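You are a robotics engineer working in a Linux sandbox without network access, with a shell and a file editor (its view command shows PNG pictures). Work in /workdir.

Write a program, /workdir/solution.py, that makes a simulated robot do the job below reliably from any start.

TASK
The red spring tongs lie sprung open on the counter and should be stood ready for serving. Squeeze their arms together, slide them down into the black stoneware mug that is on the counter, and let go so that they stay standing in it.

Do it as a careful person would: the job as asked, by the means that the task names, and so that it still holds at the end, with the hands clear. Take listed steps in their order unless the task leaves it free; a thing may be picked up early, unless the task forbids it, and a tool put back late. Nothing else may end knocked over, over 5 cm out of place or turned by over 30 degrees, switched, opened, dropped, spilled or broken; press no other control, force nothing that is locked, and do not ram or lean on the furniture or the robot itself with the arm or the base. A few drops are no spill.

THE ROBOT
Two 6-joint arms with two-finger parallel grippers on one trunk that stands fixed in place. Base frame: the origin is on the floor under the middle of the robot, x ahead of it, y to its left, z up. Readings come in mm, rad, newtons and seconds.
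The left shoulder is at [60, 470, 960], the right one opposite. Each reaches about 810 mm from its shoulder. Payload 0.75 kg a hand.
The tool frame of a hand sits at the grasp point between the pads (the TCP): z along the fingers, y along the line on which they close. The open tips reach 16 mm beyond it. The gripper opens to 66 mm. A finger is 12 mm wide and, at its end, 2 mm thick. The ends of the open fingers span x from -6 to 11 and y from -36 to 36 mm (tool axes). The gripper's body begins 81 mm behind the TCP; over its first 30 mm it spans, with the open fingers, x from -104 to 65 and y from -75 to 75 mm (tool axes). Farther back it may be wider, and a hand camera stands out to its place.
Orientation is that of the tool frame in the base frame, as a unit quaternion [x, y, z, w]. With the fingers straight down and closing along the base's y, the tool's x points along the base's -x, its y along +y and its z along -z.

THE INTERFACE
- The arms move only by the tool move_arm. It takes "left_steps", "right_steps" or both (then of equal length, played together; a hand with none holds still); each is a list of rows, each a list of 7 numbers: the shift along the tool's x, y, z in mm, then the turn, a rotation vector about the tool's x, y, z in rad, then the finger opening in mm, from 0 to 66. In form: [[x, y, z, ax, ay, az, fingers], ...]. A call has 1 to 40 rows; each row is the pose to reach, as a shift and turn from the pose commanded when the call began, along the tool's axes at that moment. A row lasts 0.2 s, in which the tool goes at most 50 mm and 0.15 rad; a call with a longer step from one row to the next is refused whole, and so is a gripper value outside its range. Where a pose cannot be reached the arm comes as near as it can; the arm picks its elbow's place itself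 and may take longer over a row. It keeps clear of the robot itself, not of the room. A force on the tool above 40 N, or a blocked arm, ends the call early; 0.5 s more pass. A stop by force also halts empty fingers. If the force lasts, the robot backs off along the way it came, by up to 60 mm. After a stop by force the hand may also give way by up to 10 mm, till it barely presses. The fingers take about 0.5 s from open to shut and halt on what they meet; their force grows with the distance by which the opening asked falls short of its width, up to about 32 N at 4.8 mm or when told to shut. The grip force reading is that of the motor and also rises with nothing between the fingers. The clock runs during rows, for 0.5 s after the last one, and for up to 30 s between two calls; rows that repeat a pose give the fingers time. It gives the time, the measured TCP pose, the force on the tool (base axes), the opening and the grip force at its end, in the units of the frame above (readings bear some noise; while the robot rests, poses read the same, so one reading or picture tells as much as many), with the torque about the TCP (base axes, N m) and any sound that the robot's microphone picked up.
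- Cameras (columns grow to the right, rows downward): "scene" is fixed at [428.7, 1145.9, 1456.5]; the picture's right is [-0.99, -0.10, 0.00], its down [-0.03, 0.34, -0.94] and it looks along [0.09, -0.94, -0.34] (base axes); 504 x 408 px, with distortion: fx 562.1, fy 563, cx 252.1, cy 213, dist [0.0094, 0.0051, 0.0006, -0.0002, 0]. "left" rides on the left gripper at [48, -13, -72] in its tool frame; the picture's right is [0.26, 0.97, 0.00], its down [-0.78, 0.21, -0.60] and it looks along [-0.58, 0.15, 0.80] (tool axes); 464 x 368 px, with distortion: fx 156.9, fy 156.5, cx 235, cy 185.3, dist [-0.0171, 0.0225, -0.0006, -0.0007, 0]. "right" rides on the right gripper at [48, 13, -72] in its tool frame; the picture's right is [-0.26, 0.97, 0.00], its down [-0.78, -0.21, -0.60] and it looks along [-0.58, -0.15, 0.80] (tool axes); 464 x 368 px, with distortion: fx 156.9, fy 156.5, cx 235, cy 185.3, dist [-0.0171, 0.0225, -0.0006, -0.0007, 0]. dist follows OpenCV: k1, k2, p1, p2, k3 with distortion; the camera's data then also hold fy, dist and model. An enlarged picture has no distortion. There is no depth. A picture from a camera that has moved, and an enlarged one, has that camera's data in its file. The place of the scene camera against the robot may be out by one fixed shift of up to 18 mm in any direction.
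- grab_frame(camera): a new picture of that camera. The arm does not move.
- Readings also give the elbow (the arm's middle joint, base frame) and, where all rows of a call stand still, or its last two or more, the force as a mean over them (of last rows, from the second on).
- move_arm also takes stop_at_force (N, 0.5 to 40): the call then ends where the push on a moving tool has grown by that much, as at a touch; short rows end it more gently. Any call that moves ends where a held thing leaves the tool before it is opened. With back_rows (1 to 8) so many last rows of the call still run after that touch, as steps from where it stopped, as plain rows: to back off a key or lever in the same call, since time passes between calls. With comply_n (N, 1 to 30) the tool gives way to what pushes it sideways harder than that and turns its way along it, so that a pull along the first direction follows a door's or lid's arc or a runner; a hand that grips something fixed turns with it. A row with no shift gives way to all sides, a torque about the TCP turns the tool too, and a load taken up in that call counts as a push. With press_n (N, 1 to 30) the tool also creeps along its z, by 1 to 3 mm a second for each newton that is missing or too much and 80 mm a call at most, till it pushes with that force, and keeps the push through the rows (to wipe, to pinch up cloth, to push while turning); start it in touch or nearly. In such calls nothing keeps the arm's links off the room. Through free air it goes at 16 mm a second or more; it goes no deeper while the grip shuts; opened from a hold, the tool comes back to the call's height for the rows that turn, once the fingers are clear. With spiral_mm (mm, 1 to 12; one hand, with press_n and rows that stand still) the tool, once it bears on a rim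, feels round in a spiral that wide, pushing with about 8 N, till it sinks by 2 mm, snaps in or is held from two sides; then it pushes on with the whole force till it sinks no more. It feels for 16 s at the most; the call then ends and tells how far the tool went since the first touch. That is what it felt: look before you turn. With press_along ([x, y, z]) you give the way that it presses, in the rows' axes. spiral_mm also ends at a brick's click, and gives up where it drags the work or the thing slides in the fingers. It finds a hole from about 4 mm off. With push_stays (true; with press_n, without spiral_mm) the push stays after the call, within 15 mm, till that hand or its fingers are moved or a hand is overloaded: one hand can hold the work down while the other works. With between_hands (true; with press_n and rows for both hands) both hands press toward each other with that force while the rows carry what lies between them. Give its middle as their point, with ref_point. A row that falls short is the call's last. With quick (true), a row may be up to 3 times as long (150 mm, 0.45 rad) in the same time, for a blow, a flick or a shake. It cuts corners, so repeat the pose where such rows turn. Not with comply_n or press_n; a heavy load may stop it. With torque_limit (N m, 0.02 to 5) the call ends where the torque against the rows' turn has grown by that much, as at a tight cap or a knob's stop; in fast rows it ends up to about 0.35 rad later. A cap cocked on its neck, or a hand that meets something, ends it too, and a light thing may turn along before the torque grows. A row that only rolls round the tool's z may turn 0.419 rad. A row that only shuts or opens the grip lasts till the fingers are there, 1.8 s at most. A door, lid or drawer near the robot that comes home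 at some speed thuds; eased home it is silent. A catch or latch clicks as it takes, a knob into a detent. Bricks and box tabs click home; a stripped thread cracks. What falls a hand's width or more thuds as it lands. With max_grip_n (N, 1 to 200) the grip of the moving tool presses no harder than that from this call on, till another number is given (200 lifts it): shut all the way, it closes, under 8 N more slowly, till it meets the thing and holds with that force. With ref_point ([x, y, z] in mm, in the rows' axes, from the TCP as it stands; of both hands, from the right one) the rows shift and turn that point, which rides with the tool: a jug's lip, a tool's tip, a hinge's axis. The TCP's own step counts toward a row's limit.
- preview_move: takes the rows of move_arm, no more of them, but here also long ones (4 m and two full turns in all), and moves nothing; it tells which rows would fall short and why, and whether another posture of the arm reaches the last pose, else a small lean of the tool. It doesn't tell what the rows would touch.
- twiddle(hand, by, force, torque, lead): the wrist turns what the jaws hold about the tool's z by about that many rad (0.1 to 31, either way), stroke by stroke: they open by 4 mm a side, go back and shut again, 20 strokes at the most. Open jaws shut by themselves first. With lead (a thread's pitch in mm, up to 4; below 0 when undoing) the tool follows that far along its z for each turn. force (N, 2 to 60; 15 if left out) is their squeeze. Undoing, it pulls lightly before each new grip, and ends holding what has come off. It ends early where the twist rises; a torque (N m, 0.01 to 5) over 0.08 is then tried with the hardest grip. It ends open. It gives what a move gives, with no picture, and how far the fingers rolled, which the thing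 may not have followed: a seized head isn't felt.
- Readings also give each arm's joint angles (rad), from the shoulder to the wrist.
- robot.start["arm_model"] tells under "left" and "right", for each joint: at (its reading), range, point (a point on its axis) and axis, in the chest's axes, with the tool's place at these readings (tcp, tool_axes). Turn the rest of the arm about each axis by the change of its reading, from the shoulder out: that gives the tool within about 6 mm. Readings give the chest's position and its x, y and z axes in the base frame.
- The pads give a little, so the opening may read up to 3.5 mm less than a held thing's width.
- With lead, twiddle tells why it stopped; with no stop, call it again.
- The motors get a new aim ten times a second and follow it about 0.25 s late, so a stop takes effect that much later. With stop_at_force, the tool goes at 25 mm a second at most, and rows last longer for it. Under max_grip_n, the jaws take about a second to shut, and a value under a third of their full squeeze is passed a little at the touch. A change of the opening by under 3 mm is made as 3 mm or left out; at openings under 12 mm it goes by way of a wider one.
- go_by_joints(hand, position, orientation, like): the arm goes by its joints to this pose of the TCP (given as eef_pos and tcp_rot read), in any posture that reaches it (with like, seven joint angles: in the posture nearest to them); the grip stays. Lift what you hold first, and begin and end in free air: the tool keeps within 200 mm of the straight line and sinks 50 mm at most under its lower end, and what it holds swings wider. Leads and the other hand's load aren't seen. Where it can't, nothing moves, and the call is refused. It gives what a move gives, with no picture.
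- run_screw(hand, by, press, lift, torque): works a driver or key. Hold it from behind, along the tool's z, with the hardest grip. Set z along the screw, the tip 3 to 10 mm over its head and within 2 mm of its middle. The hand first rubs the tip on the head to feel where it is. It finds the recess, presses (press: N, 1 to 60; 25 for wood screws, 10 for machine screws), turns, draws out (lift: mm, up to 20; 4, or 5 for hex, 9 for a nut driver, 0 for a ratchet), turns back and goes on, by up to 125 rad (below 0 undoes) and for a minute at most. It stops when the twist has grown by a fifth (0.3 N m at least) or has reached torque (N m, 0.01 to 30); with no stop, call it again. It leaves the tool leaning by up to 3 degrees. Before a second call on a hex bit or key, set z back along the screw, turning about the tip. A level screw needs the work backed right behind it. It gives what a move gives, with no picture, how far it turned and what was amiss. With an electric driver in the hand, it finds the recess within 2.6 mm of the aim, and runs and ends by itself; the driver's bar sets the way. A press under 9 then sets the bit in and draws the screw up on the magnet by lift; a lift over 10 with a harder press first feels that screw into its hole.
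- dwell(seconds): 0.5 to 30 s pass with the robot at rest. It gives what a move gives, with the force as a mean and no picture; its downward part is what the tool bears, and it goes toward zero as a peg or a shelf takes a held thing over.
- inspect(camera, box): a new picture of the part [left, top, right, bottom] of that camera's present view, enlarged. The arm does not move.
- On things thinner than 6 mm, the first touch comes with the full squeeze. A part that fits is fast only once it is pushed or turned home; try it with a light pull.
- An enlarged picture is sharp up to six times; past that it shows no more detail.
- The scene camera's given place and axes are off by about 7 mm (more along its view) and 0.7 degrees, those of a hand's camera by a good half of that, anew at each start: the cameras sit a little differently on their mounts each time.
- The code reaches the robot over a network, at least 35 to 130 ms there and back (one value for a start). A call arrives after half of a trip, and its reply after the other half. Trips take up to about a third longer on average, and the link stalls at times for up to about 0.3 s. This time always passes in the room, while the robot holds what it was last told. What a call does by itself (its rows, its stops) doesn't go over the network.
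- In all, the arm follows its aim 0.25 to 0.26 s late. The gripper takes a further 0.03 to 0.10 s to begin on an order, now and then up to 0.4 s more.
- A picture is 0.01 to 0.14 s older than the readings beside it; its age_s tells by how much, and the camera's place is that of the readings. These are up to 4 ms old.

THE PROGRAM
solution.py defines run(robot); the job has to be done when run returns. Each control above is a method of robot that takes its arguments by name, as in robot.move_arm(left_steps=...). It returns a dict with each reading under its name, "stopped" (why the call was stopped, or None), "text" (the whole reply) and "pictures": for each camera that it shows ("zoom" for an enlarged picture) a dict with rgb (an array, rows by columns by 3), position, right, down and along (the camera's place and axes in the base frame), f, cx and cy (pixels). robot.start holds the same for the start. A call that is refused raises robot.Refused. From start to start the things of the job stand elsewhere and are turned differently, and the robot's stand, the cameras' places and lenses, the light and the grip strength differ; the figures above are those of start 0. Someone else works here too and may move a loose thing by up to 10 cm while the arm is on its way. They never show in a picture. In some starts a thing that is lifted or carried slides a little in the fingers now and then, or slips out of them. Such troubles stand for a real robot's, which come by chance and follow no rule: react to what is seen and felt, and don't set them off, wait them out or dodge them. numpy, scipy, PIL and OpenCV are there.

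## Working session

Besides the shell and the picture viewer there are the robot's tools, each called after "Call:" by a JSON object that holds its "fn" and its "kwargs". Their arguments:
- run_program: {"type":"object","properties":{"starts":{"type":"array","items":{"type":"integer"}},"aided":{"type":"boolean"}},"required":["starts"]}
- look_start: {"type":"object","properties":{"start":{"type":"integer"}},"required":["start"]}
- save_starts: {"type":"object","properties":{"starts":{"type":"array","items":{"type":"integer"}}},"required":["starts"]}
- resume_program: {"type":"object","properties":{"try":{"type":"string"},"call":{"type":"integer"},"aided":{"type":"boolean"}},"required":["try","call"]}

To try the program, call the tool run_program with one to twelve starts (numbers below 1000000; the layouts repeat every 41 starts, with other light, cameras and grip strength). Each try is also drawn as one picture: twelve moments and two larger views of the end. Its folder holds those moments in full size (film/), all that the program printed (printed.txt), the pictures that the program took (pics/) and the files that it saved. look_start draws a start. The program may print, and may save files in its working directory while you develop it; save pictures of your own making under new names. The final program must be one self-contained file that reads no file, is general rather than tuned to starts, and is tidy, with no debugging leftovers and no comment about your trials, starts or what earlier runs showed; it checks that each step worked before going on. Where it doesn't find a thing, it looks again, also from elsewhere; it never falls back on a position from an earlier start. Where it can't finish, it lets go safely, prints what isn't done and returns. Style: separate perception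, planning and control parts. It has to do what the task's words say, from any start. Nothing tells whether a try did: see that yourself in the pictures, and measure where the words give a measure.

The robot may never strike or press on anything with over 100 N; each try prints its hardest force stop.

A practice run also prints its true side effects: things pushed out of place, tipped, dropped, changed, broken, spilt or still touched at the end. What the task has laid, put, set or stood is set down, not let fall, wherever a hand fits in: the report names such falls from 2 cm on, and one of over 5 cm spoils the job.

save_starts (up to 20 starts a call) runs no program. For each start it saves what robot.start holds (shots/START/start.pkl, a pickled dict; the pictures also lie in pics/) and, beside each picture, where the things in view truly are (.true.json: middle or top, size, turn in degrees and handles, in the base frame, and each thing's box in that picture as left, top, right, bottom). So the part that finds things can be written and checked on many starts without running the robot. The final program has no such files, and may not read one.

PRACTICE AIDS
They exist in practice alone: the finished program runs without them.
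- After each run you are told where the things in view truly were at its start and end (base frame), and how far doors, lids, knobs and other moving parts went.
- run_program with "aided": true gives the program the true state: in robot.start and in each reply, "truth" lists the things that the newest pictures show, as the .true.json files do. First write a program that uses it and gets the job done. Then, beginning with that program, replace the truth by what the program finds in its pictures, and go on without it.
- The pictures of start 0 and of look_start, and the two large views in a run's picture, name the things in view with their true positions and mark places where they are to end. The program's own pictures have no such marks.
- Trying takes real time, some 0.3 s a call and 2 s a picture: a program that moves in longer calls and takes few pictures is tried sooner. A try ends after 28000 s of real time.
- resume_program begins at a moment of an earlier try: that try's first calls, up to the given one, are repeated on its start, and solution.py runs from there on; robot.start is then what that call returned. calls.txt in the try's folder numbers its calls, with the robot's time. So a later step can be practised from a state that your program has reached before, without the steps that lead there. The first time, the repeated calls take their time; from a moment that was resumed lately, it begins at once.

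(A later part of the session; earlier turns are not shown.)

Call:
{"fn": "run_program", "kwargs": {"starts": [31,32,33,34,35,36,37,38,39,40], "aided": false}}

```text
start 31: the program ran to its end; ended at 235 s after 102 calls; force stops 0; side effects: none; picture: runs/035_start31/film.png
truly, at the start (base frame, mm): tongs middle [450.0, 229.0, 935.0], turned 105.0 degrees; stoneware mug middle [624.0, -32.0, 966.0], turned -162.0 degrees
truly, at the end (base frame, mm): tongs middle [598.0, -52.0, 1052.0], turned 21.0 degrees; fat mug top [640.0, -26.0, 924.0], turned -162.0 degrees; left front burner knob middle [480.0, -725.0, 935.0], turned to 0.0 degrees (shut 0.0, open 240.0)
truly, parts that move: top cutlery drawer slides from 0 (shut) to 420 (open) mm: 0 at the start, 0 to 0 on the way, 0 at the end; left front burner knob turns from 0 (shut) to 240 (open) degrees: 0 at the start, 0 to 0 on the way, 0 at the end
The left hand is to stand the tongs in the mug.
Starting over: this hand does not reach the mug.
The right hand is to stand the tongs in the mug.
Starting over: this hand does not reach the mug.
The right hand is to stand the tongs in the mug.
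Done: the tongs stand in the mug.

start 32: the program ran to its end; ended at 172 s after 87 calls; force stops 0; side effects: none; picture: runs/035_start32/film.png
truly, at the start (base frame, mm): tongs middle [590.0, 163.0, 935.0], turned 161.0 degrees; fat mug top [633.0, -46.0, 924.0], turned -76.0 degrees; stoneware mug middle [637.0, -62.0, 966.0], turned -76.0 degrees; coffee drawer middle [536.0, 603.0, 747.0], slid to 0.0 (shut 0.0, open 420.0)
truly, at the end (base frame, mm): tongs middle [639.0, -49.0, 1060.0], turned 144.0 degrees; fat mug top [631.0, -46.0, 924.0], turned -72.0 degrees; left front burner knob middle [430.0, -725.0, 935.0], turned to 0.0 degrees (shut 0.0, open 240.0); pod drawer middle [744.0, 693.0, 1194.0], slid to 0.0 (shut 0.0, open 85.0); left back burner knob middle [540.0, -725.0, 935.0], turned to 0.0 degrees (shut 0.0, open 240.0)
truly, parts that move: coffee drawer slides from 0 (shut) to 420 (open) mm: 0 at the start, 0 to 0 on the way, 0 at the end; left front burner knob turns from 0 (shut) to 240 (open) degrees: 0 at the start, 0 to 0 on the way, 0 at the end; left back burner knob turns from 0 (shut) to 240 (open) degrees: 0 at the start, 0 to 0 on the way, 0 at the end; top cutlery drawer slides from 0 (shut) to 420 (open) mm: 0 at the start, 0 to 0 on the way, 0 at the end; pod drawer slides from 0 (shut) to 85 (open) mm: 0 at the start, 0 to 0 on the way, 0 at the end
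The left hand is to lay them down for the other hand.
Starting over: the tongs moved away from under the hand.
The left hand is to lay them down for the other hand.
The right hand is to stand the tongs in the mug.
Done: the tongs stand in the mug.

start 33: the program ran to its end; ended at 138 s after 68 calls; force stops 0; side effects: none; picture: runs/035_start33/film.png
truly, at the start (base frame, mm): tongs middle [418.0, 215.0, 935.0], turned -70.0 degrees; stoneware mug middle [600.0, -137.0, 966.0], turned 75.0 degrees
truly, at the end (base frame, mm): tongs middle [604.0, -158.0, 1059.0], turned 142.0 degrees; fat mug top [596.0, -153.0, 924.0], turned 75.0 degrees; left front burner knob middle [430.0, -775.0, 935.0], turned to 0.0 degrees (shut 0.0, open 240.0)
truly, parts that move: coffee drawer slides from 0 (shut) to 420 (open) mm: 0 at the start, 0 to 0 on the way, 0 at the end; top cutlery drawer slides from 0 (shut) to 420 (open) mm: 0 at the start, 0 to 0 on the way, 0 at the end; left front burner knob turns from 0 (shut) to 240 (open) degrees: 0 at the start, 0 to 0 on the way, 0 at the end
The left hand is to lay them down for the other hand.
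The right hand is to stand the tongs in the mug.
Done: the tongs stand in the mug.

start 34: the program ran to its end; ended at 137 s after 64 calls; force stops 0; side effects: none; picture: runs/035_start34/film.png
truly, at the start (base frame, mm): tongs middle [469.0, 97.0, 935.0], turned 141.0 degrees; fat mug top [485.0, -165.0, 924.0], turned -111.0 degrees; stoneware mug middle [479.0, -181.0, 966.0], turned -111.0 degrees; coffee drawer middle [586.0, 603.0, 747.0], slid to 0.0 (shut 0.0, open 420.0)
truly, at the end (base frame, mm): tongs middle [484.0, -176.0, 1059.0], turned 81.0 degrees; fat mug top [485.0, -165.0, 924.0], turned -111.0 degrees; left front burner knob middle [480.0, -725.0, 935.0], turned to 0.0 degrees (shut 0.0, open 240.0); stoneware mug middle [479.0, -181.0, 966.0], turned -111.0 degrees
truly, parts that move: coffee drawer slides from 0 (shut) to 420 (open) mm: 0 at the start, 0 to 0 on the way, 0 at the end; top cutlery drawer slides from 0 (shut) to 420 (open) mm: 0 at the start, 0 to 0 on the way, 0 at the end; left front burner knob turns from 0 (shut) to 240 (open) degrees: 0 at the start, 0 to 0 on the way, 0 at the end
The left hand is to lay them down for the other hand.
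The right hand is to stand the tongs in the mug.
Done: the tongs stand in the mug.

start 35: the program ran to its end; ended at 83 s after 43 calls; force stops 0; side effects: none; picture: runs/035_start35/film.png
truly, at the start (base frame, mm): tongs middle [415.0, 22.0, 935.0], turned 27.0 degrees; stoneware mug middle [439.0, -142.0, 966.0], turned 90.0 degrees
truly, at the end (base frame, mm): tongs middle [437.0, -166.0, 1060.0], turned 65.0 degrees; fat mug top [439.0, -159.0, 924.0], turned 90.0 degrees; stoneware mug middle [439.0, -142.0, 966.0], turned 90.0 degrees
truly, parts that move: top cutlery drawer slides from 0 (shut) to 420 (open) mm: 0 at the start, 0 to 0 on the way, 0 at the end
The right hand is to stand the tongs in the mug.
Done: the tongs stand in the mug.

start 36: the program ran to its end; ended at 219 s after 113 calls; force stops 0; side effects: fat mug was pushed out of place; picture: runs/035_start36/film.png
truly, at the start (base frame, mm): tongs middle [479.0, 260.0, 935.0], turned 165.0 degrees; stoneware mug middle [556.0, -122.0, 966.0], turned 17.0 degrees
truly, at the end (base frame, mm): tongs middle [390.0, -65.0, 935.0], turned 88.0 degrees; fat mug top [565.0, -112.0, 939.0], turned -23.0 degrees; left front burner knob middle [430.0, -725.0, 935.0], turned to 0.0 degrees (shut 0.0, open 240.0); left back burner knob middle [540.0, -725.0, 935.0], turned to 0.0 degrees (shut 0.0, open 240.0)
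truly, parts that move: left front burner knob turns from 0 (shut) to 240 (open) degrees: 0 at the start, 0 to 0 on the way, 0 at the end; coffee drawer slides from 0 (shut) to 420 (open) mm: 0 at the start, 0 to 0 on the way, 0 at the end; top cutlery drawer slides from 0 (shut) to 420 (open) mm: 0 at the start, 0 to 0 on the way, 0 at the end; left back burner knob turns from 0 (shut) to 240 (open) degrees: 0 at the start, 0 to 0 on the way, 0 at the end
The left hand is to lay them down for the other hand.
The right hand is to stand the tongs in the mug.
Starting over: the tongs moved away from under the hand.
The right hand is to stand the tongs in the mug.
Not done: the tongs were not stood in the mug, because the mug was not found.

start 37: the program ran to its end; ended at 77 s after 45 calls; force stops 0; side effects: none; picture: runs/035_start37/film.png
truly, at the start (base frame, mm): tongs middle [518.0, 162.0, 935.0], turned 170.0 degrees; stoneware mug middle [440.0, 16.0, 966.0], turned 87.0 degrees
truly, at the end (base frame, mm): tongs middle [428.0, -1.0, 1059.0], turned 1.0 degrees; fat mug top [439.0, -1.0, 924.0], turned 87.0 degrees; left front burner knob middle [480.0, -725.0, 935.0], turned to 0.0 degrees (shut 0.0, open 240.0)
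truly, parts that move: top cutlery drawer slides from 0 (shut) to 420 (open) mm: 0 at the start, 0 to 0 on the way, 0 at the end; left front burner knob turns from 0 (shut) to 240 (open) degrees: 0 at the start, 0 to 0 on the way, 0 at the end
The left hand is to stand the tongs in the mug.
Done: the tongs stand in the mug.

start 38: the program ran to its end; ended at 145 s after 75 calls; force stops 0; side effects: none; picture: runs/035_start38/film.png
truly, at the start (base frame, mm): tongs middle [536.0, 39.0, 935.0], turned -62.0 degrees; stoneware mug middle [496.0, -290.0, 966.0], turned 3.0 degrees; pod drawer middle [744.0, 493.0, 1194.0], slid to 0.0 (shut 0.0, open 85.0)
truly, at the end (base frame, mm): tongs middle [475.0, -298.0, 1059.0], turned 48.0 degrees; stoneware mug middle [496.0, -290.0, 966.0], turned 3.0 degrees; large cup button middle [724.0, 554.0, 1203.0], slid to -0.0 (shut 0.0, open 4.0)
truly, parts that move: pod drawer slides from 0 (shut) to 85 (open) mm: 0 at the start, 0 to 0 on the way, 0 at the end; coffee drawer slides from 0 (shut) to 420 (open) mm: 0 at the start, 0 to 0 on the way, 0 at the end; top cutlery drawer slides from 0 (shut) to 420 (open) mm: 0 at the start, 0 to 0 on the way, 0 at the end; large cup button slides from 0 (shut) to 4 (open) mm: -0 at the start, -0 to -0 on the way, -0 at the end
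The left hand is to lay them down for the other hand.
The right hand is to stand the tongs in the mug.
Done: the tongs stand in the mug.

start 39: the program ran to its end; ended at 81 s after 45 calls; force stops 0; side effects: none; picture: runs/035_start39/film.png
truly, at the start (base frame, mm): tongs middle [504.0, 180.0, 935.0], turned 14.0 degrees; fat mug top [404.0, -38.0, 924.0], turned -3.0 degrees; stoneware mug middle [421.0, -39.0, 966.0], turned -3.0 degrees
truly, at the end (base frame, mm): tongs middle [375.0, -35.0, 1060.0], turned -9.0 degrees; fat mug top [404.0, -38.0, 924.0], turned -3.0 degrees; left front burner knob middle [430.0, -775.0, 935.0], turned to 0.0 degrees (shut 0.0, open 240.0)
truly, parts that move: left front burner knob turns from 0 (shut) to 240 (open) degrees: 0 at the start, 0 to 0 on the way, 0 at the end; top cutlery drawer slides from 0 (shut) to 420 (open) mm: 0 at the start, 0 to 0 on the way, 0 at the end
The left hand is to stand the tongs in the mug.
Done: the tongs stand in the mug.

start 40: the program ran to its end; ended at 147 s after 70 calls; force stops 0; side effects: none; picture: runs/035_start40/film.png
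truly, at the start (base frame, mm): tongs middle [581.0, 40.0, 935.0], turned -89.0 degrees; fat mug top [624.0, -242.0, 924.0], turned 111.0 degrees; stoneware mug middle [618.0, -226.0, 966.0], turned 111.0 degrees; large cup button middle [724.0, 554.0, 1203.0], slid to -0.0 (shut 0.0, open 4.0); pod drawer middle [744.0, 493.0, 1194.0], slid to 0.0 (shut 0.0, open 85.0)
truly, at the end (base frame, mm): tongs middle [575.0, -239.0, 1060.0], turned -19.0 degrees; fat mug top [624.0, -242.0, 924.0], turned 111.0 degrees; large cup button middle [724.0, 554.0, 1203.0], slid to -0.0 (shut 0.0, open 4.0)
truly, parts that move: large cup button slides from 0 (shut) to 4 (open) mm: -0 at the start, -0 to -0 on the way, -0 at the end; pod drawer slides from 0 (shut) to 85 (open) mm: 0 at the start, 0 to 0 on the way, 0 at the end; coffee drawer slides from 0 (shut) to 420 (open) mm: 0 at the start, 0 to 0 on the way, 0 at the end; top cutlery drawer slides from 0 (shut) to 420 (open) mm: 0 at the start, 0 to 0 on the way, 0 at the end
The left hand is to lay them down for the other hand.
The right hand is to stand the tongs in the mug.
Starting over: the tongs moved away from under the hand.
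The right hand is to stand the tongs in the mug.
Done: the tongs stand in the mug.
```

View /workdir/runs/035_start36/film.png

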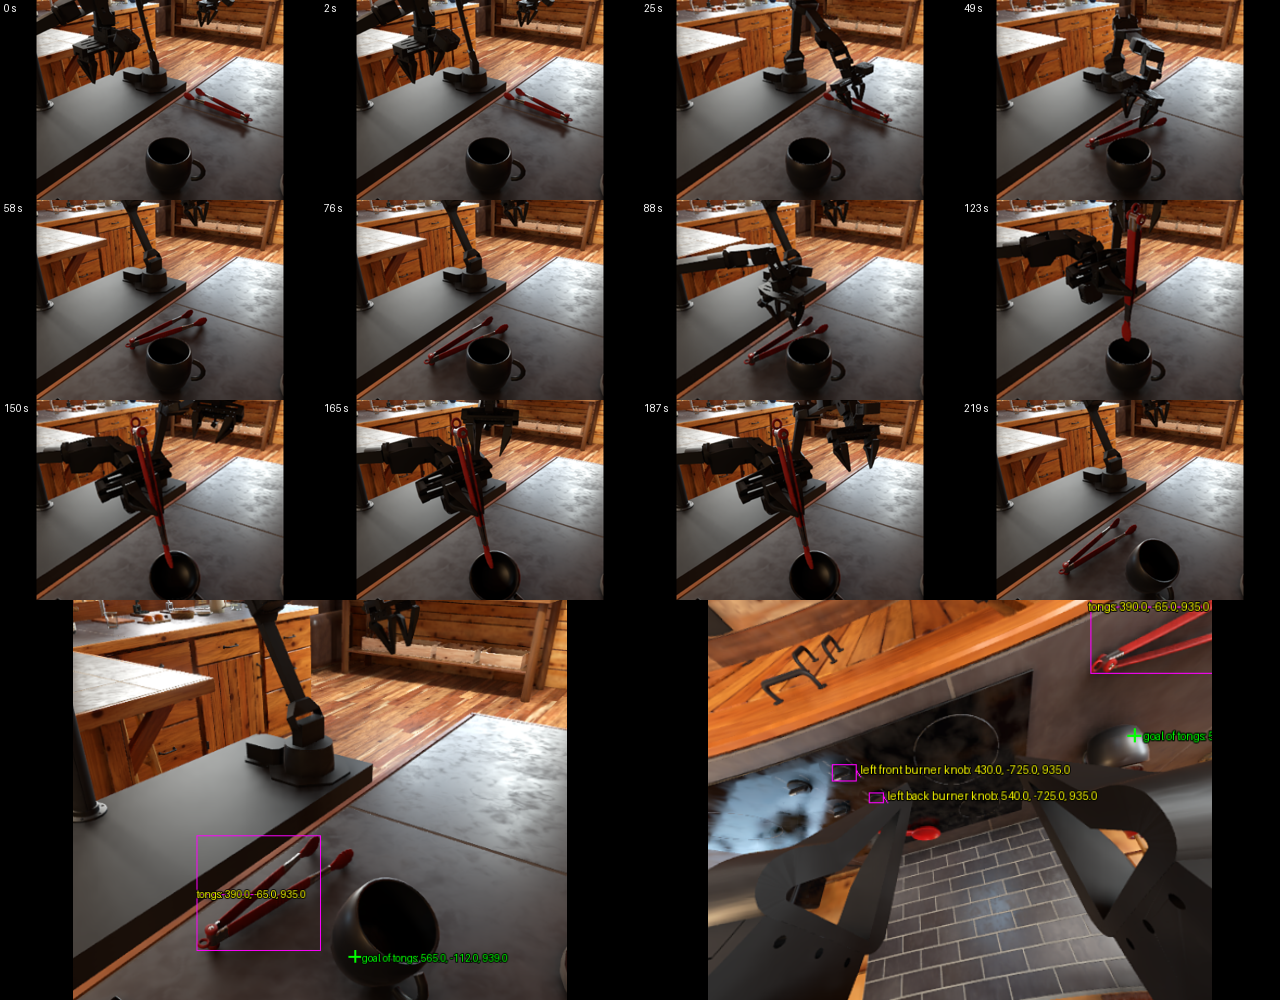

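```bash
cd /workdir; ls runs/035_start36 runs/035_start36/pics | head -150 | tr '\n' ' '; cut -c1-150 runs/035_start36/calls.txt | sed -n 60,115p
```

```text
runs/035_start36: calls.txt film film.png pics printed.txt solution.py  runs/035_start36/pics: 000_left.json 000_left.png 000_right.json 000_right.png 000_scene.json 000_scene.png 001_scene.json 001_scene.png 002_left.json 002_left.png 003_right.json 003_right.png 004_scene.json 004_scene.png 005_left.json 005_left.png 006_right.json 006_right.png 007_scene.json 007_scene.png 012_left.json 012_left.png 014_left.json 014_left.png 016_left.json 016_left.png 019_left.json 019_left.png 021_left.json 021_left.png 039_scene.json 039_scene.png 040_scene.json 040_scene.png 043_right.json 043_right.png 045_right.json 045_right.png 050_scene.json 050_scene.png 051_scene.json 051_scene.png 054_right.json 054_right.png 056_right.json 056_right.png 059_right.json 059_right.png 061_right.json 061_right.png 063_right.json 063_right.png 073_zoom.json 073_zoom.png 075_zoom.json 075_zoom.png 078_zoom.json 078_zoom.png 080_zoom.json 080_zoom.png 082_zoom.json 082_zoom.png 085_zoom.json 085_zoom.png 087_zoom.json 087_zoom.png 094_zoom.json 094_zoom.png 096_zoom.json 096_zoom.png 098_zoom.json 098_zoom.png 099_zoom.json 099_zoom.png 101_scene.json 101_scene.png 102_left.json 102_left.png 103_zoom.json 103_zoom.png 104_right.json 104_right.png 105_zoom.json 105_zoom.png 107_left.json 107_left.png 108_zoom.json 108_zoom.png 109_scene.json 109_scene.png 110_zoom.json 110_zoom.png 112_left.json 112_left.png 113_scene.json 113_scene.png 114_zoom.json 114_zoom.png 116_left.json 116_left.png 117_zoom.json 117_zoom.png 118_scene.json 118_scene.png 120_left.json 120_left.png 121_scene.json 121_scene.png 122_zoom.json 122_zoom.png 124_left.json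 124_left.png 125_scene.json 125_scene.png 60 122.8 s move_arm
61 123.0 s inspect
62 126.4 s move_arm
63 126.5 s inspect
64 129.1 s move_arm
65 129.2 s inspect
66 131.1 s move_arm
67 131.2 s inspect
68 133.7 s move_arm
69 133.8 s inspect
70 136.3 s move_arm
71 142.1 s move_arm
72 144.6 s move_arm
73 150.4 s move_arm
74 150.5 s inspect
75 154.7 s move_arm
76 154.8 s inspect
77 158.0 s move_arm
78 158.1 s inspect
79 158.4 s inspect
80 158.8 s grab_frame
81 159.7 s grab_frame
82 160.0 s inspect
83 160.2 s grab_frame
84 160.6 s inspect
85 164.7 s move_arm
86 164.8 s grab_frame
87 165.2 s inspect
88 165.5 s grab_frame
89 166.3 s inspect
90 170.0 s move_arm
91 170.1 s grab_frame
92 170.4 s grab_frame
93 171.3 s inspect
94 175.0 s move_arm
95 175.1 s grab_frame
96 175.4 s inspect
97 175.6 s grab_frame
98 180.9 s move_arm
99 181.0 s grab_frame
100 181.3 s grab_frame
101 182.1 s inspect
102 186.2 s move_arm
103 186.3 s grab_frame
104 186.7 s grab_frame
105 192.2 s move_arm
106 199.7 s move_arm
107 201.6 s move_arm
108 203.4 s move_arm
109 206.4 s move_arm
110 209.6 s move_arm
111 211.3 s move_arm
112 213.1 s move_arm
113 218.7 s move_arm
```

```bash
cd /workdir; ls runs/035_start36/film; cut -c1-150 runs/035_start36/calls.txt | sed -n 50,60p; cat runs/035_start36/pics/082_zoom.json | head -c 600; python3 - <<'P'
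import cv2,numpy as np
ims=[]
for n in (73,75,78,80,82,85,87,94):
    im=cv2.imread(f'/workdir/runs/035_start36/pics/{n:03d}_zoom.png'); 
    c=np.zeros((480,480,3),np.uint8); s=min(480/im.shape[0],480/im.shape[1]); im=cv2.resize(im,None,fx=s,fy=s); im=cv2.rotate(im,cv2.ROTATE_180); c[:im.shape[0],:im.shape[1]]=im
    cv2.putText(c,str(n),(5,20),0,0.7,(0,255,0),2); ims.append(c)
cv2.imwrite('/workdir/m.png',np.vstack([np.hstack(ims[:4]),np.hstack(ims[4:])]))
P
```

```text
00_0s.png
01_2s.png
02_25s.png
03_49s.png
04_58s.png
05_76s.png
06_88s.png
07_123s.png
08_150s.png
09_165s.png
10_187s.png
11_219s.png
50 91.3 s grab_frame
51 92.7 s move_arm
52 95.7 s move_arm
53 97.4 s move_arm
54 99.6 s move_arm
55 107.7 s move_arm
56 113.5 s move_arm
57 113.7 s inspect
58 118.7 s move_arm
59 118.8 s inspect
60 122.8 s move_arm
{"position": [462.3, 225.1, 1191.5], "right": [0.9213, 0.2634, -0.2861], "down": [0.2721, 0.089, 0.9582], "along": [0.2779, -0.9606, 0.0103], "f": 278.9, "cx": 229.1, "cy": 259.7, "age_s": 0.051}
```

View /workdir/m.png

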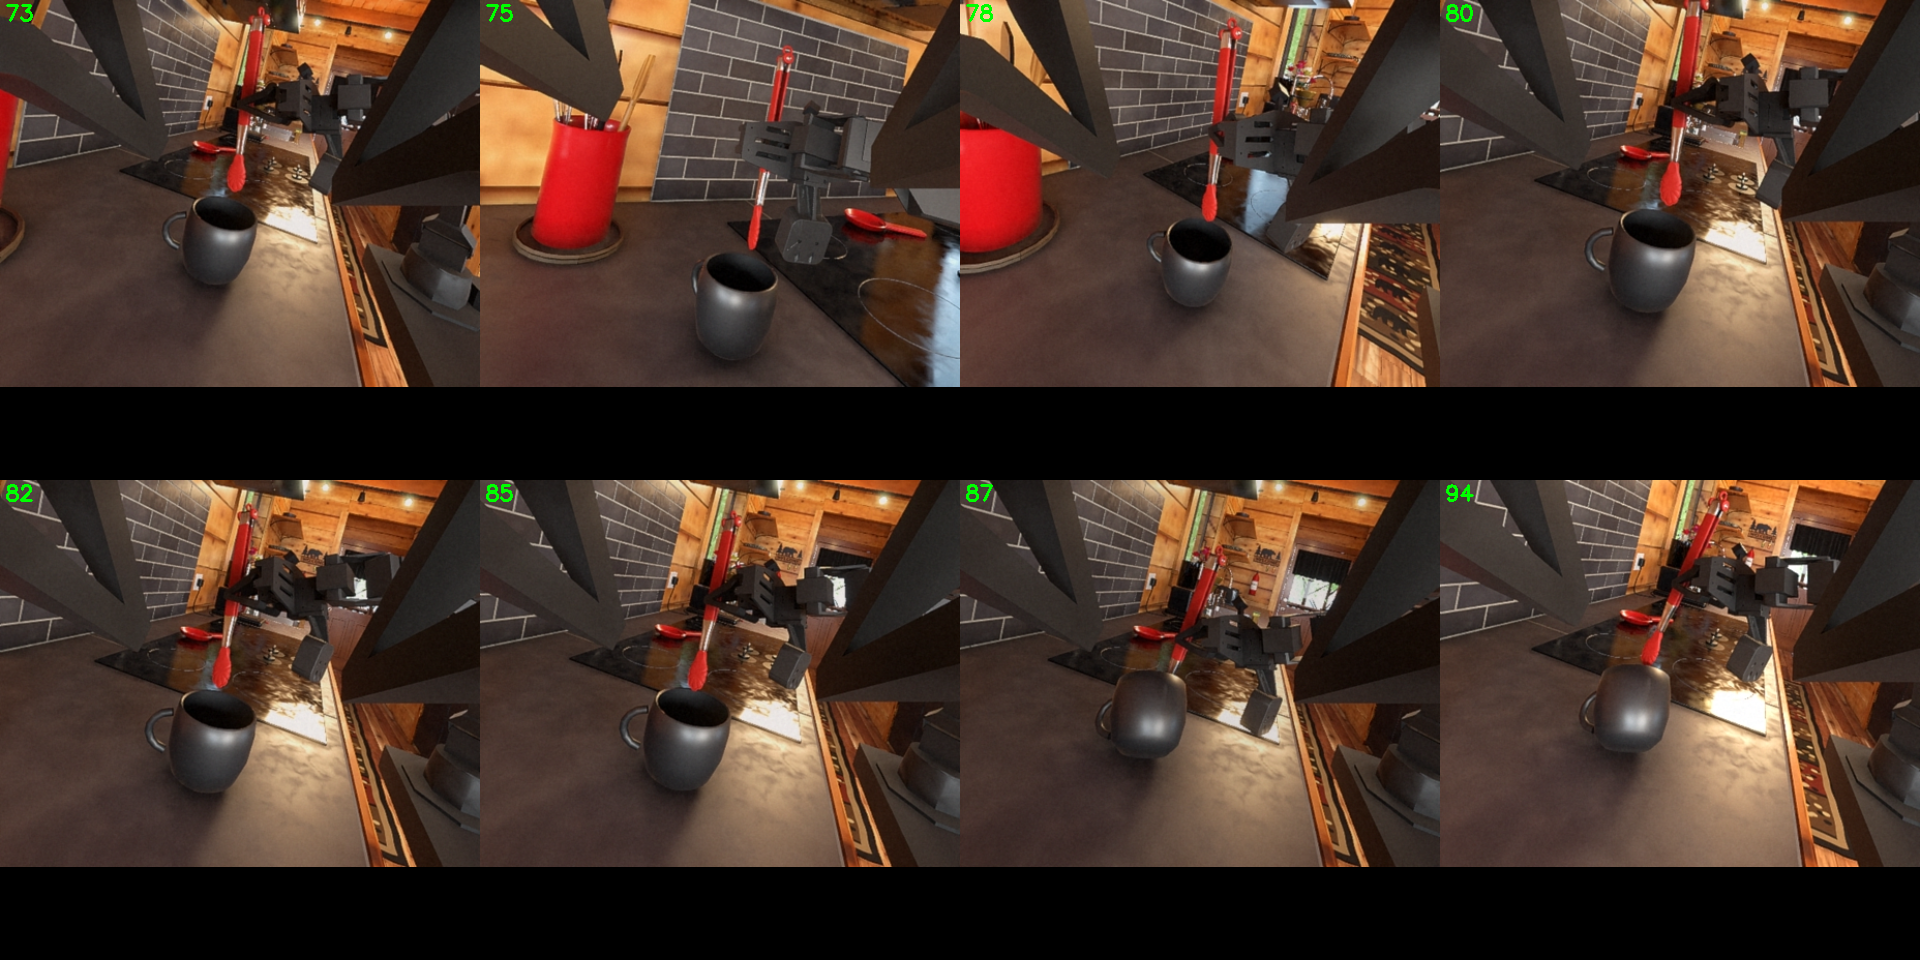

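```bash
cd /workdir; cp solution.py final_v1.py; cat > solution.py <<'P'
import pickle
def run(robot):
    s=dict(robot.start)
    g=[robot.grab_frame(camera=c) for c in ('left','scene')]
    pickle.dump((s,g),open('dump.pkl','wb'))
    print({k:v for k,v in s.items() if 'eef' in k or 'rot' in k or 'gap' in k})
    for x in g:
        for t in x.get('truth',[]):
            if t['name'] in('tongs','fat mug'): print(t)
P
```

```text
(no output)
```

Call:
{"fn": "resume_program", "kwargs": {"try": "035_start36", "call": 56, "aided": true}}

```text
start 36: the program ran to its end; ended at 114 s after 2 calls; force stops 0; side effects: tongs is still touched; tongs/arm is still touched; picture: runs/036_start36/film.png
truly, at the start (base frame, mm): tongs middle [479.0, 260.0, 935.0], turned 165.0 degrees; stoneware mug middle [556.0, -122.0, 966.0], turned 17.0 degrees
truly, at the end (base frame, mm): tongs middle [554.0, -146.0, 1177.0], turned 112.0 degrees; fat mug top [540.0, -127.0, 924.0], turned 17.0 degrees; stoneware mug middle [556.0, -122.0, 966.0], turned 17.0 degrees; turner middle [808.0, 29.0, 1098.0], turned 169.0 degrees; wooden spoon middle [855.0, -19.0, 1102.0], turned 180.0 degrees; utensil crock middle [855.0, 30.0, 1028.0], turned 180.0 degrees; whisk middle [869.0, 71.0, 1079.0], turned 180.0 degrees; whisk middle [899.0, 26.0, 1080.0], turned -178.0 degrees; tent card middle [785.0, 356.0, 968.0], turned -118.0 degrees; woven trivet middle [850.0, 30.0, 924.0], turned 180.0 degrees; juice glass middle [790.0, -190.0, 1545.0], turned -10.0 degrees
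truly, parts that move: left front burner knob turns from 0 (shut) to 240 (open) degrees: 0 at the start, 0 to 0 on the way, 0 at the end; coffee drawer slides from 0 (shut) to 420 (open) mm: 0 at the start, 0 to 0 on the way, 0 at the end; top cutlery drawer slides from 0 (shut) to 420 (open) mm: 0 at the start, 0 to 0 on the way, 0 at the end
{'left_eef_pos': [485.6, 142.5, 1192.7], 'left_tcp_rot': [0.569, 0.675, -0.337, 0.328], 'left_finger_gap': 65.7, 'right_eef_pos': [540.7, -124.7, 1184.2], 'right_tcp_rot': [0.763, -0.081, 0.638, 0.065], 'right_finger_gap': 10.7}
{'name': 'tongs', 'centre': [554.0, -146.0, 1177.0], 'size': [269.0, 45.0, 30.0], 'yaw': 112.0, 'tilt': 81, 'foot_top_z': [1040.0, 1314.0], 'handles': [[561.0, -139.0, 1211.0]]}
{'name': 'tongs', 'centre': [554.0, -146.0, 1177.0], 'size': [269.0, 45.0, 30.0], 'yaw': 112.0, 'tilt': 81, 'foot_top_z': [1040.0, 1314.0], 'handles': [[561.0, -139.0, 1211.0]]}
```

Call:
{"fn": "resume_program", "kwargs": {"try": "035_start36", "call": 64, "aided": true}}

```text
start 36: the program ran to its end; ended at 129 s after 2 calls; force stops 0; side effects: tongs is still touched; tongs/arm is still touched; picture: runs/037_start36/film.png
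truly, at the start (base frame, mm): tongs middle [479.0, 260.0, 935.0], turned 165.0 degrees; stoneware mug middle [556.0, -122.0, 966.0], turned 17.0 degrees
truly, at the end (base frame, mm): tongs middle [574.0, -194.0, 1153.0], turned 103.0 degrees; fat mug top [540.0, -127.0, 924.0], turned 17.0 degrees; stoneware mug middle [556.0, -122.0, 966.0], turned 17.0 degrees; turner middle [808.0, 29.0, 1098.0], turned 169.0 degrees; wooden spoon middle [855.0, -19.0, 1102.0], turned 180.0 degrees; utensil crock middle [855.0, 30.0, 1028.0], turned 180.0 degrees; whisk middle [869.0, 71.0, 1079.0], turned 180.0 degrees; whisk middle [899.0, 26.0, 1080.0], turned -178.0 degrees; woven trivet middle [850.0, 30.0, 924.0], turned 180.0 degrees; tent card middle [785.0, 356.0, 968.0], turned -118.0 degrees; juice glass middle [790.0, -190.0, 1545.0], turned -10.0 degrees
{'left_eef_pos': [486.0, 141.5, 1190.0], 'left_tcp_rot': [0.57, 0.676, -0.334, 0.327], 'left_finger_gap': 65.7, 'right_eef_pos': [563.5, -171.8, 1160.9], 'right_tcp_rot': [0.775, -0.176, 0.605, 0.044], 'right_finger_gap': 10.7}
{'name': 'tongs', 'centre': [574.0, -194.0, 1153.0], 'size': [269.0, 45.0, 30.0], 'yaw': 103.0, 'tilt': 76, 'foot_top_z': [1019.0, 1288.0], 'handles': [[583.0, -194.0, 1187.0]]}
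{'name': 'fat mug', 'top': [540.0, -127.0, 924.0], 'size': [49.0, 49.0], 'yaw': 17.0}
{'name': 'tongs', 'centre': [574.0, -194.0, 1153.0], 'size': [269.0, 45.0, 30.0], 'yaw': 103.0, 'tilt': 76, 'foot_top_z': [1019.0, 1288.0], 'handles': [[583.0, -194.0, 1187.0]]}
{'name': 'fat mug', 'top': [540.0, -127.0, 924.0], 'size': [49.0, 49.0], 'yaw': 17.0}
```

Call:
{"fn": "resume_program", "kwargs": {"try": "035_start36", "call": 66, "aided": true}}

```text
start 36: the program ran to its end; ended at 131 s after 2 calls; force stops 0; side effects: tongs is still touched; tongs/arm is still touched; picture: runs/038_start36/film.png
truly, at the start (base frame, mm): tongs middle [479.0, 260.0, 935.0], turned 165.0 degrees; stoneware mug middle [556.0, -122.0, 966.0], turned 17.0 degrees
truly, at the end (base frame, mm): tongs middle [565.0, -201.0, 1145.0], turned 96.0 degrees; fat mug top [540.0, -127.0, 924.0], turned 17.0 degrees; stoneware mug middle [556.0, -122.0, 966.0], turned 17.0 degrees; turner middle [808.0, 29.0, 1098.0], turned 169.0 degrees; wooden spoon middle [855.0, -19.0, 1102.0], turned 180.0 degrees; utensil crock middle [855.0, 30.0, 1028.0], turned 180.0 degrees; whisk middle [869.0, 71.0, 1079.0], turned 180.0 degrees; whisk middle [899.0, 26.0, 1080.0], turned -178.0 degrees; tent card middle [785.0, 356.0, 968.0], turned -118.0 degrees; woven trivet middle [850.0, 30.0, 924.0], turned 180.0 degrees
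{'left_eef_pos': [486.2, 141.5, 1189.4], 'left_tcp_rot': [0.569, 0.676, -0.334, 0.327], 'left_finger_gap': 65.7, 'right_eef_pos': [555.5, -177.9, 1151.7], 'right_tcp_rot': [0.766, -0.182, 0.616, 0.034], 'right_finger_gap': 10.8}
{'name': 'tongs', 'centre': [565.0, -201.0, 1145.0], 'size': [269.0, 45.0, 30.0], 'yaw': 96.0, 'tilt': 78, 'foot_top_z': [1011.0, 1278.0], 'handles': [[573.0, -202.0, 1179.0]]}
{'name': 'fat mug', 'top': [540.0, -127.0, 924.0], 'size': [49.0, 49.0], 'yaw': 17.0}
{'name': 'tongs', 'centre': [565.0, -201.0, 1145.0], 'size': [269.0, 45.0, 30.0], 'yaw': 96.0, 'tilt': 78, 'foot_top_z': [1011.0, 1278.0], 'handles': [[573.0, -202.0, 1179.0]]}
{'name': 'fat mug', 'top': [540.0, -127.0, 924.0], 'size': [49.0, 49.0], 'yaw': 17.0}
```

Call:
{"fn": "resume_program", "kwargs": {"try": "035_start36", "call": 68, "aided": true}}

```text
start 36: the program ran to its end; ended at 134 s after 2 calls; force stops 0; side effects: fat mug tipped; fat mug was pushed out of place; tongs is still touched; tongs/arm is still touched; tongs does not stay where it was left; picture: runs/039_start36/film.png
truly, at the start (base frame, mm): tongs middle [479.0, 260.0, 935.0], turned 165.0 degrees; stoneware mug middle [556.0, -122.0, 966.0], turned 17.0 degrees
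truly, at the end (base frame, mm): tongs middle [562.0, -198.0, 1086.0], turned 62.0 degrees; fat mug top [561.0, -126.0, 945.0], turned -1.0 degrees; stoneware mug middle [589.0, -153.0, 967.0], turned -1.0 degrees; turner middle [808.0, 29.0, 1098.0], turned 169.0 degrees; wooden spoon middle [855.0, -19.0, 1102.0], turned 180.0 degrees; utensil crock middle [855.0, 30.0, 1028.0], turned 180.0 degrees; whisk middle [869.0, 71.0, 1079.0], turned 180.0 degrees; woven trivet middle [850.0, 30.0, 924.0], turned 180.0 degrees; whisk middle [899.0, 26.0, 1080.0], turned -178.0 degrees; tent card middle [785.0, 356.0, 968.0], turned -118.0 degrees
{'left_eef_pos': [486.5, 141.6, 1188.6], 'left_tcp_rot': [0.57, 0.677, -0.334, 0.326], 'left_finger_gap': 65.7, 'right_eef_pos': [553.5, -174.6, 1093.2], 'right_tcp_rot': [0.783, -0.164, 0.598, 0.057], 'right_finger_gap': 10.7}
{'name': 'tongs', 'centre': [562.0, -198.0, 1086.0], 'size': [269.0, 45.0, 30.0], 'yaw': 62.0, 'tilt': 91, 'foot_top_z': [951.0, 1222.0], 'handles': [[563.0, -194.0, 1121.0]]}
{'name': 'fat mug', 'top': [561.0, -126.0, 945.0], 'size': [49.0, 49.0], 'yaw': -1.0}
{'name': 'tongs', 'centre': [562.0, -198.0, 1086.0], 'size': [269.0, 45.0, 30.0], 'yaw': 62.0, 'tilt': 91, 'foot_top_z': [950.0, 1222.0], 'handles': [[563.0, -194.0, 1121.0]]}
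{'name': 'fat mug', 'top': [561.0, -126.0, 945.0], 'size': [49.0, 49.0], 'yaw': -1.0}
```

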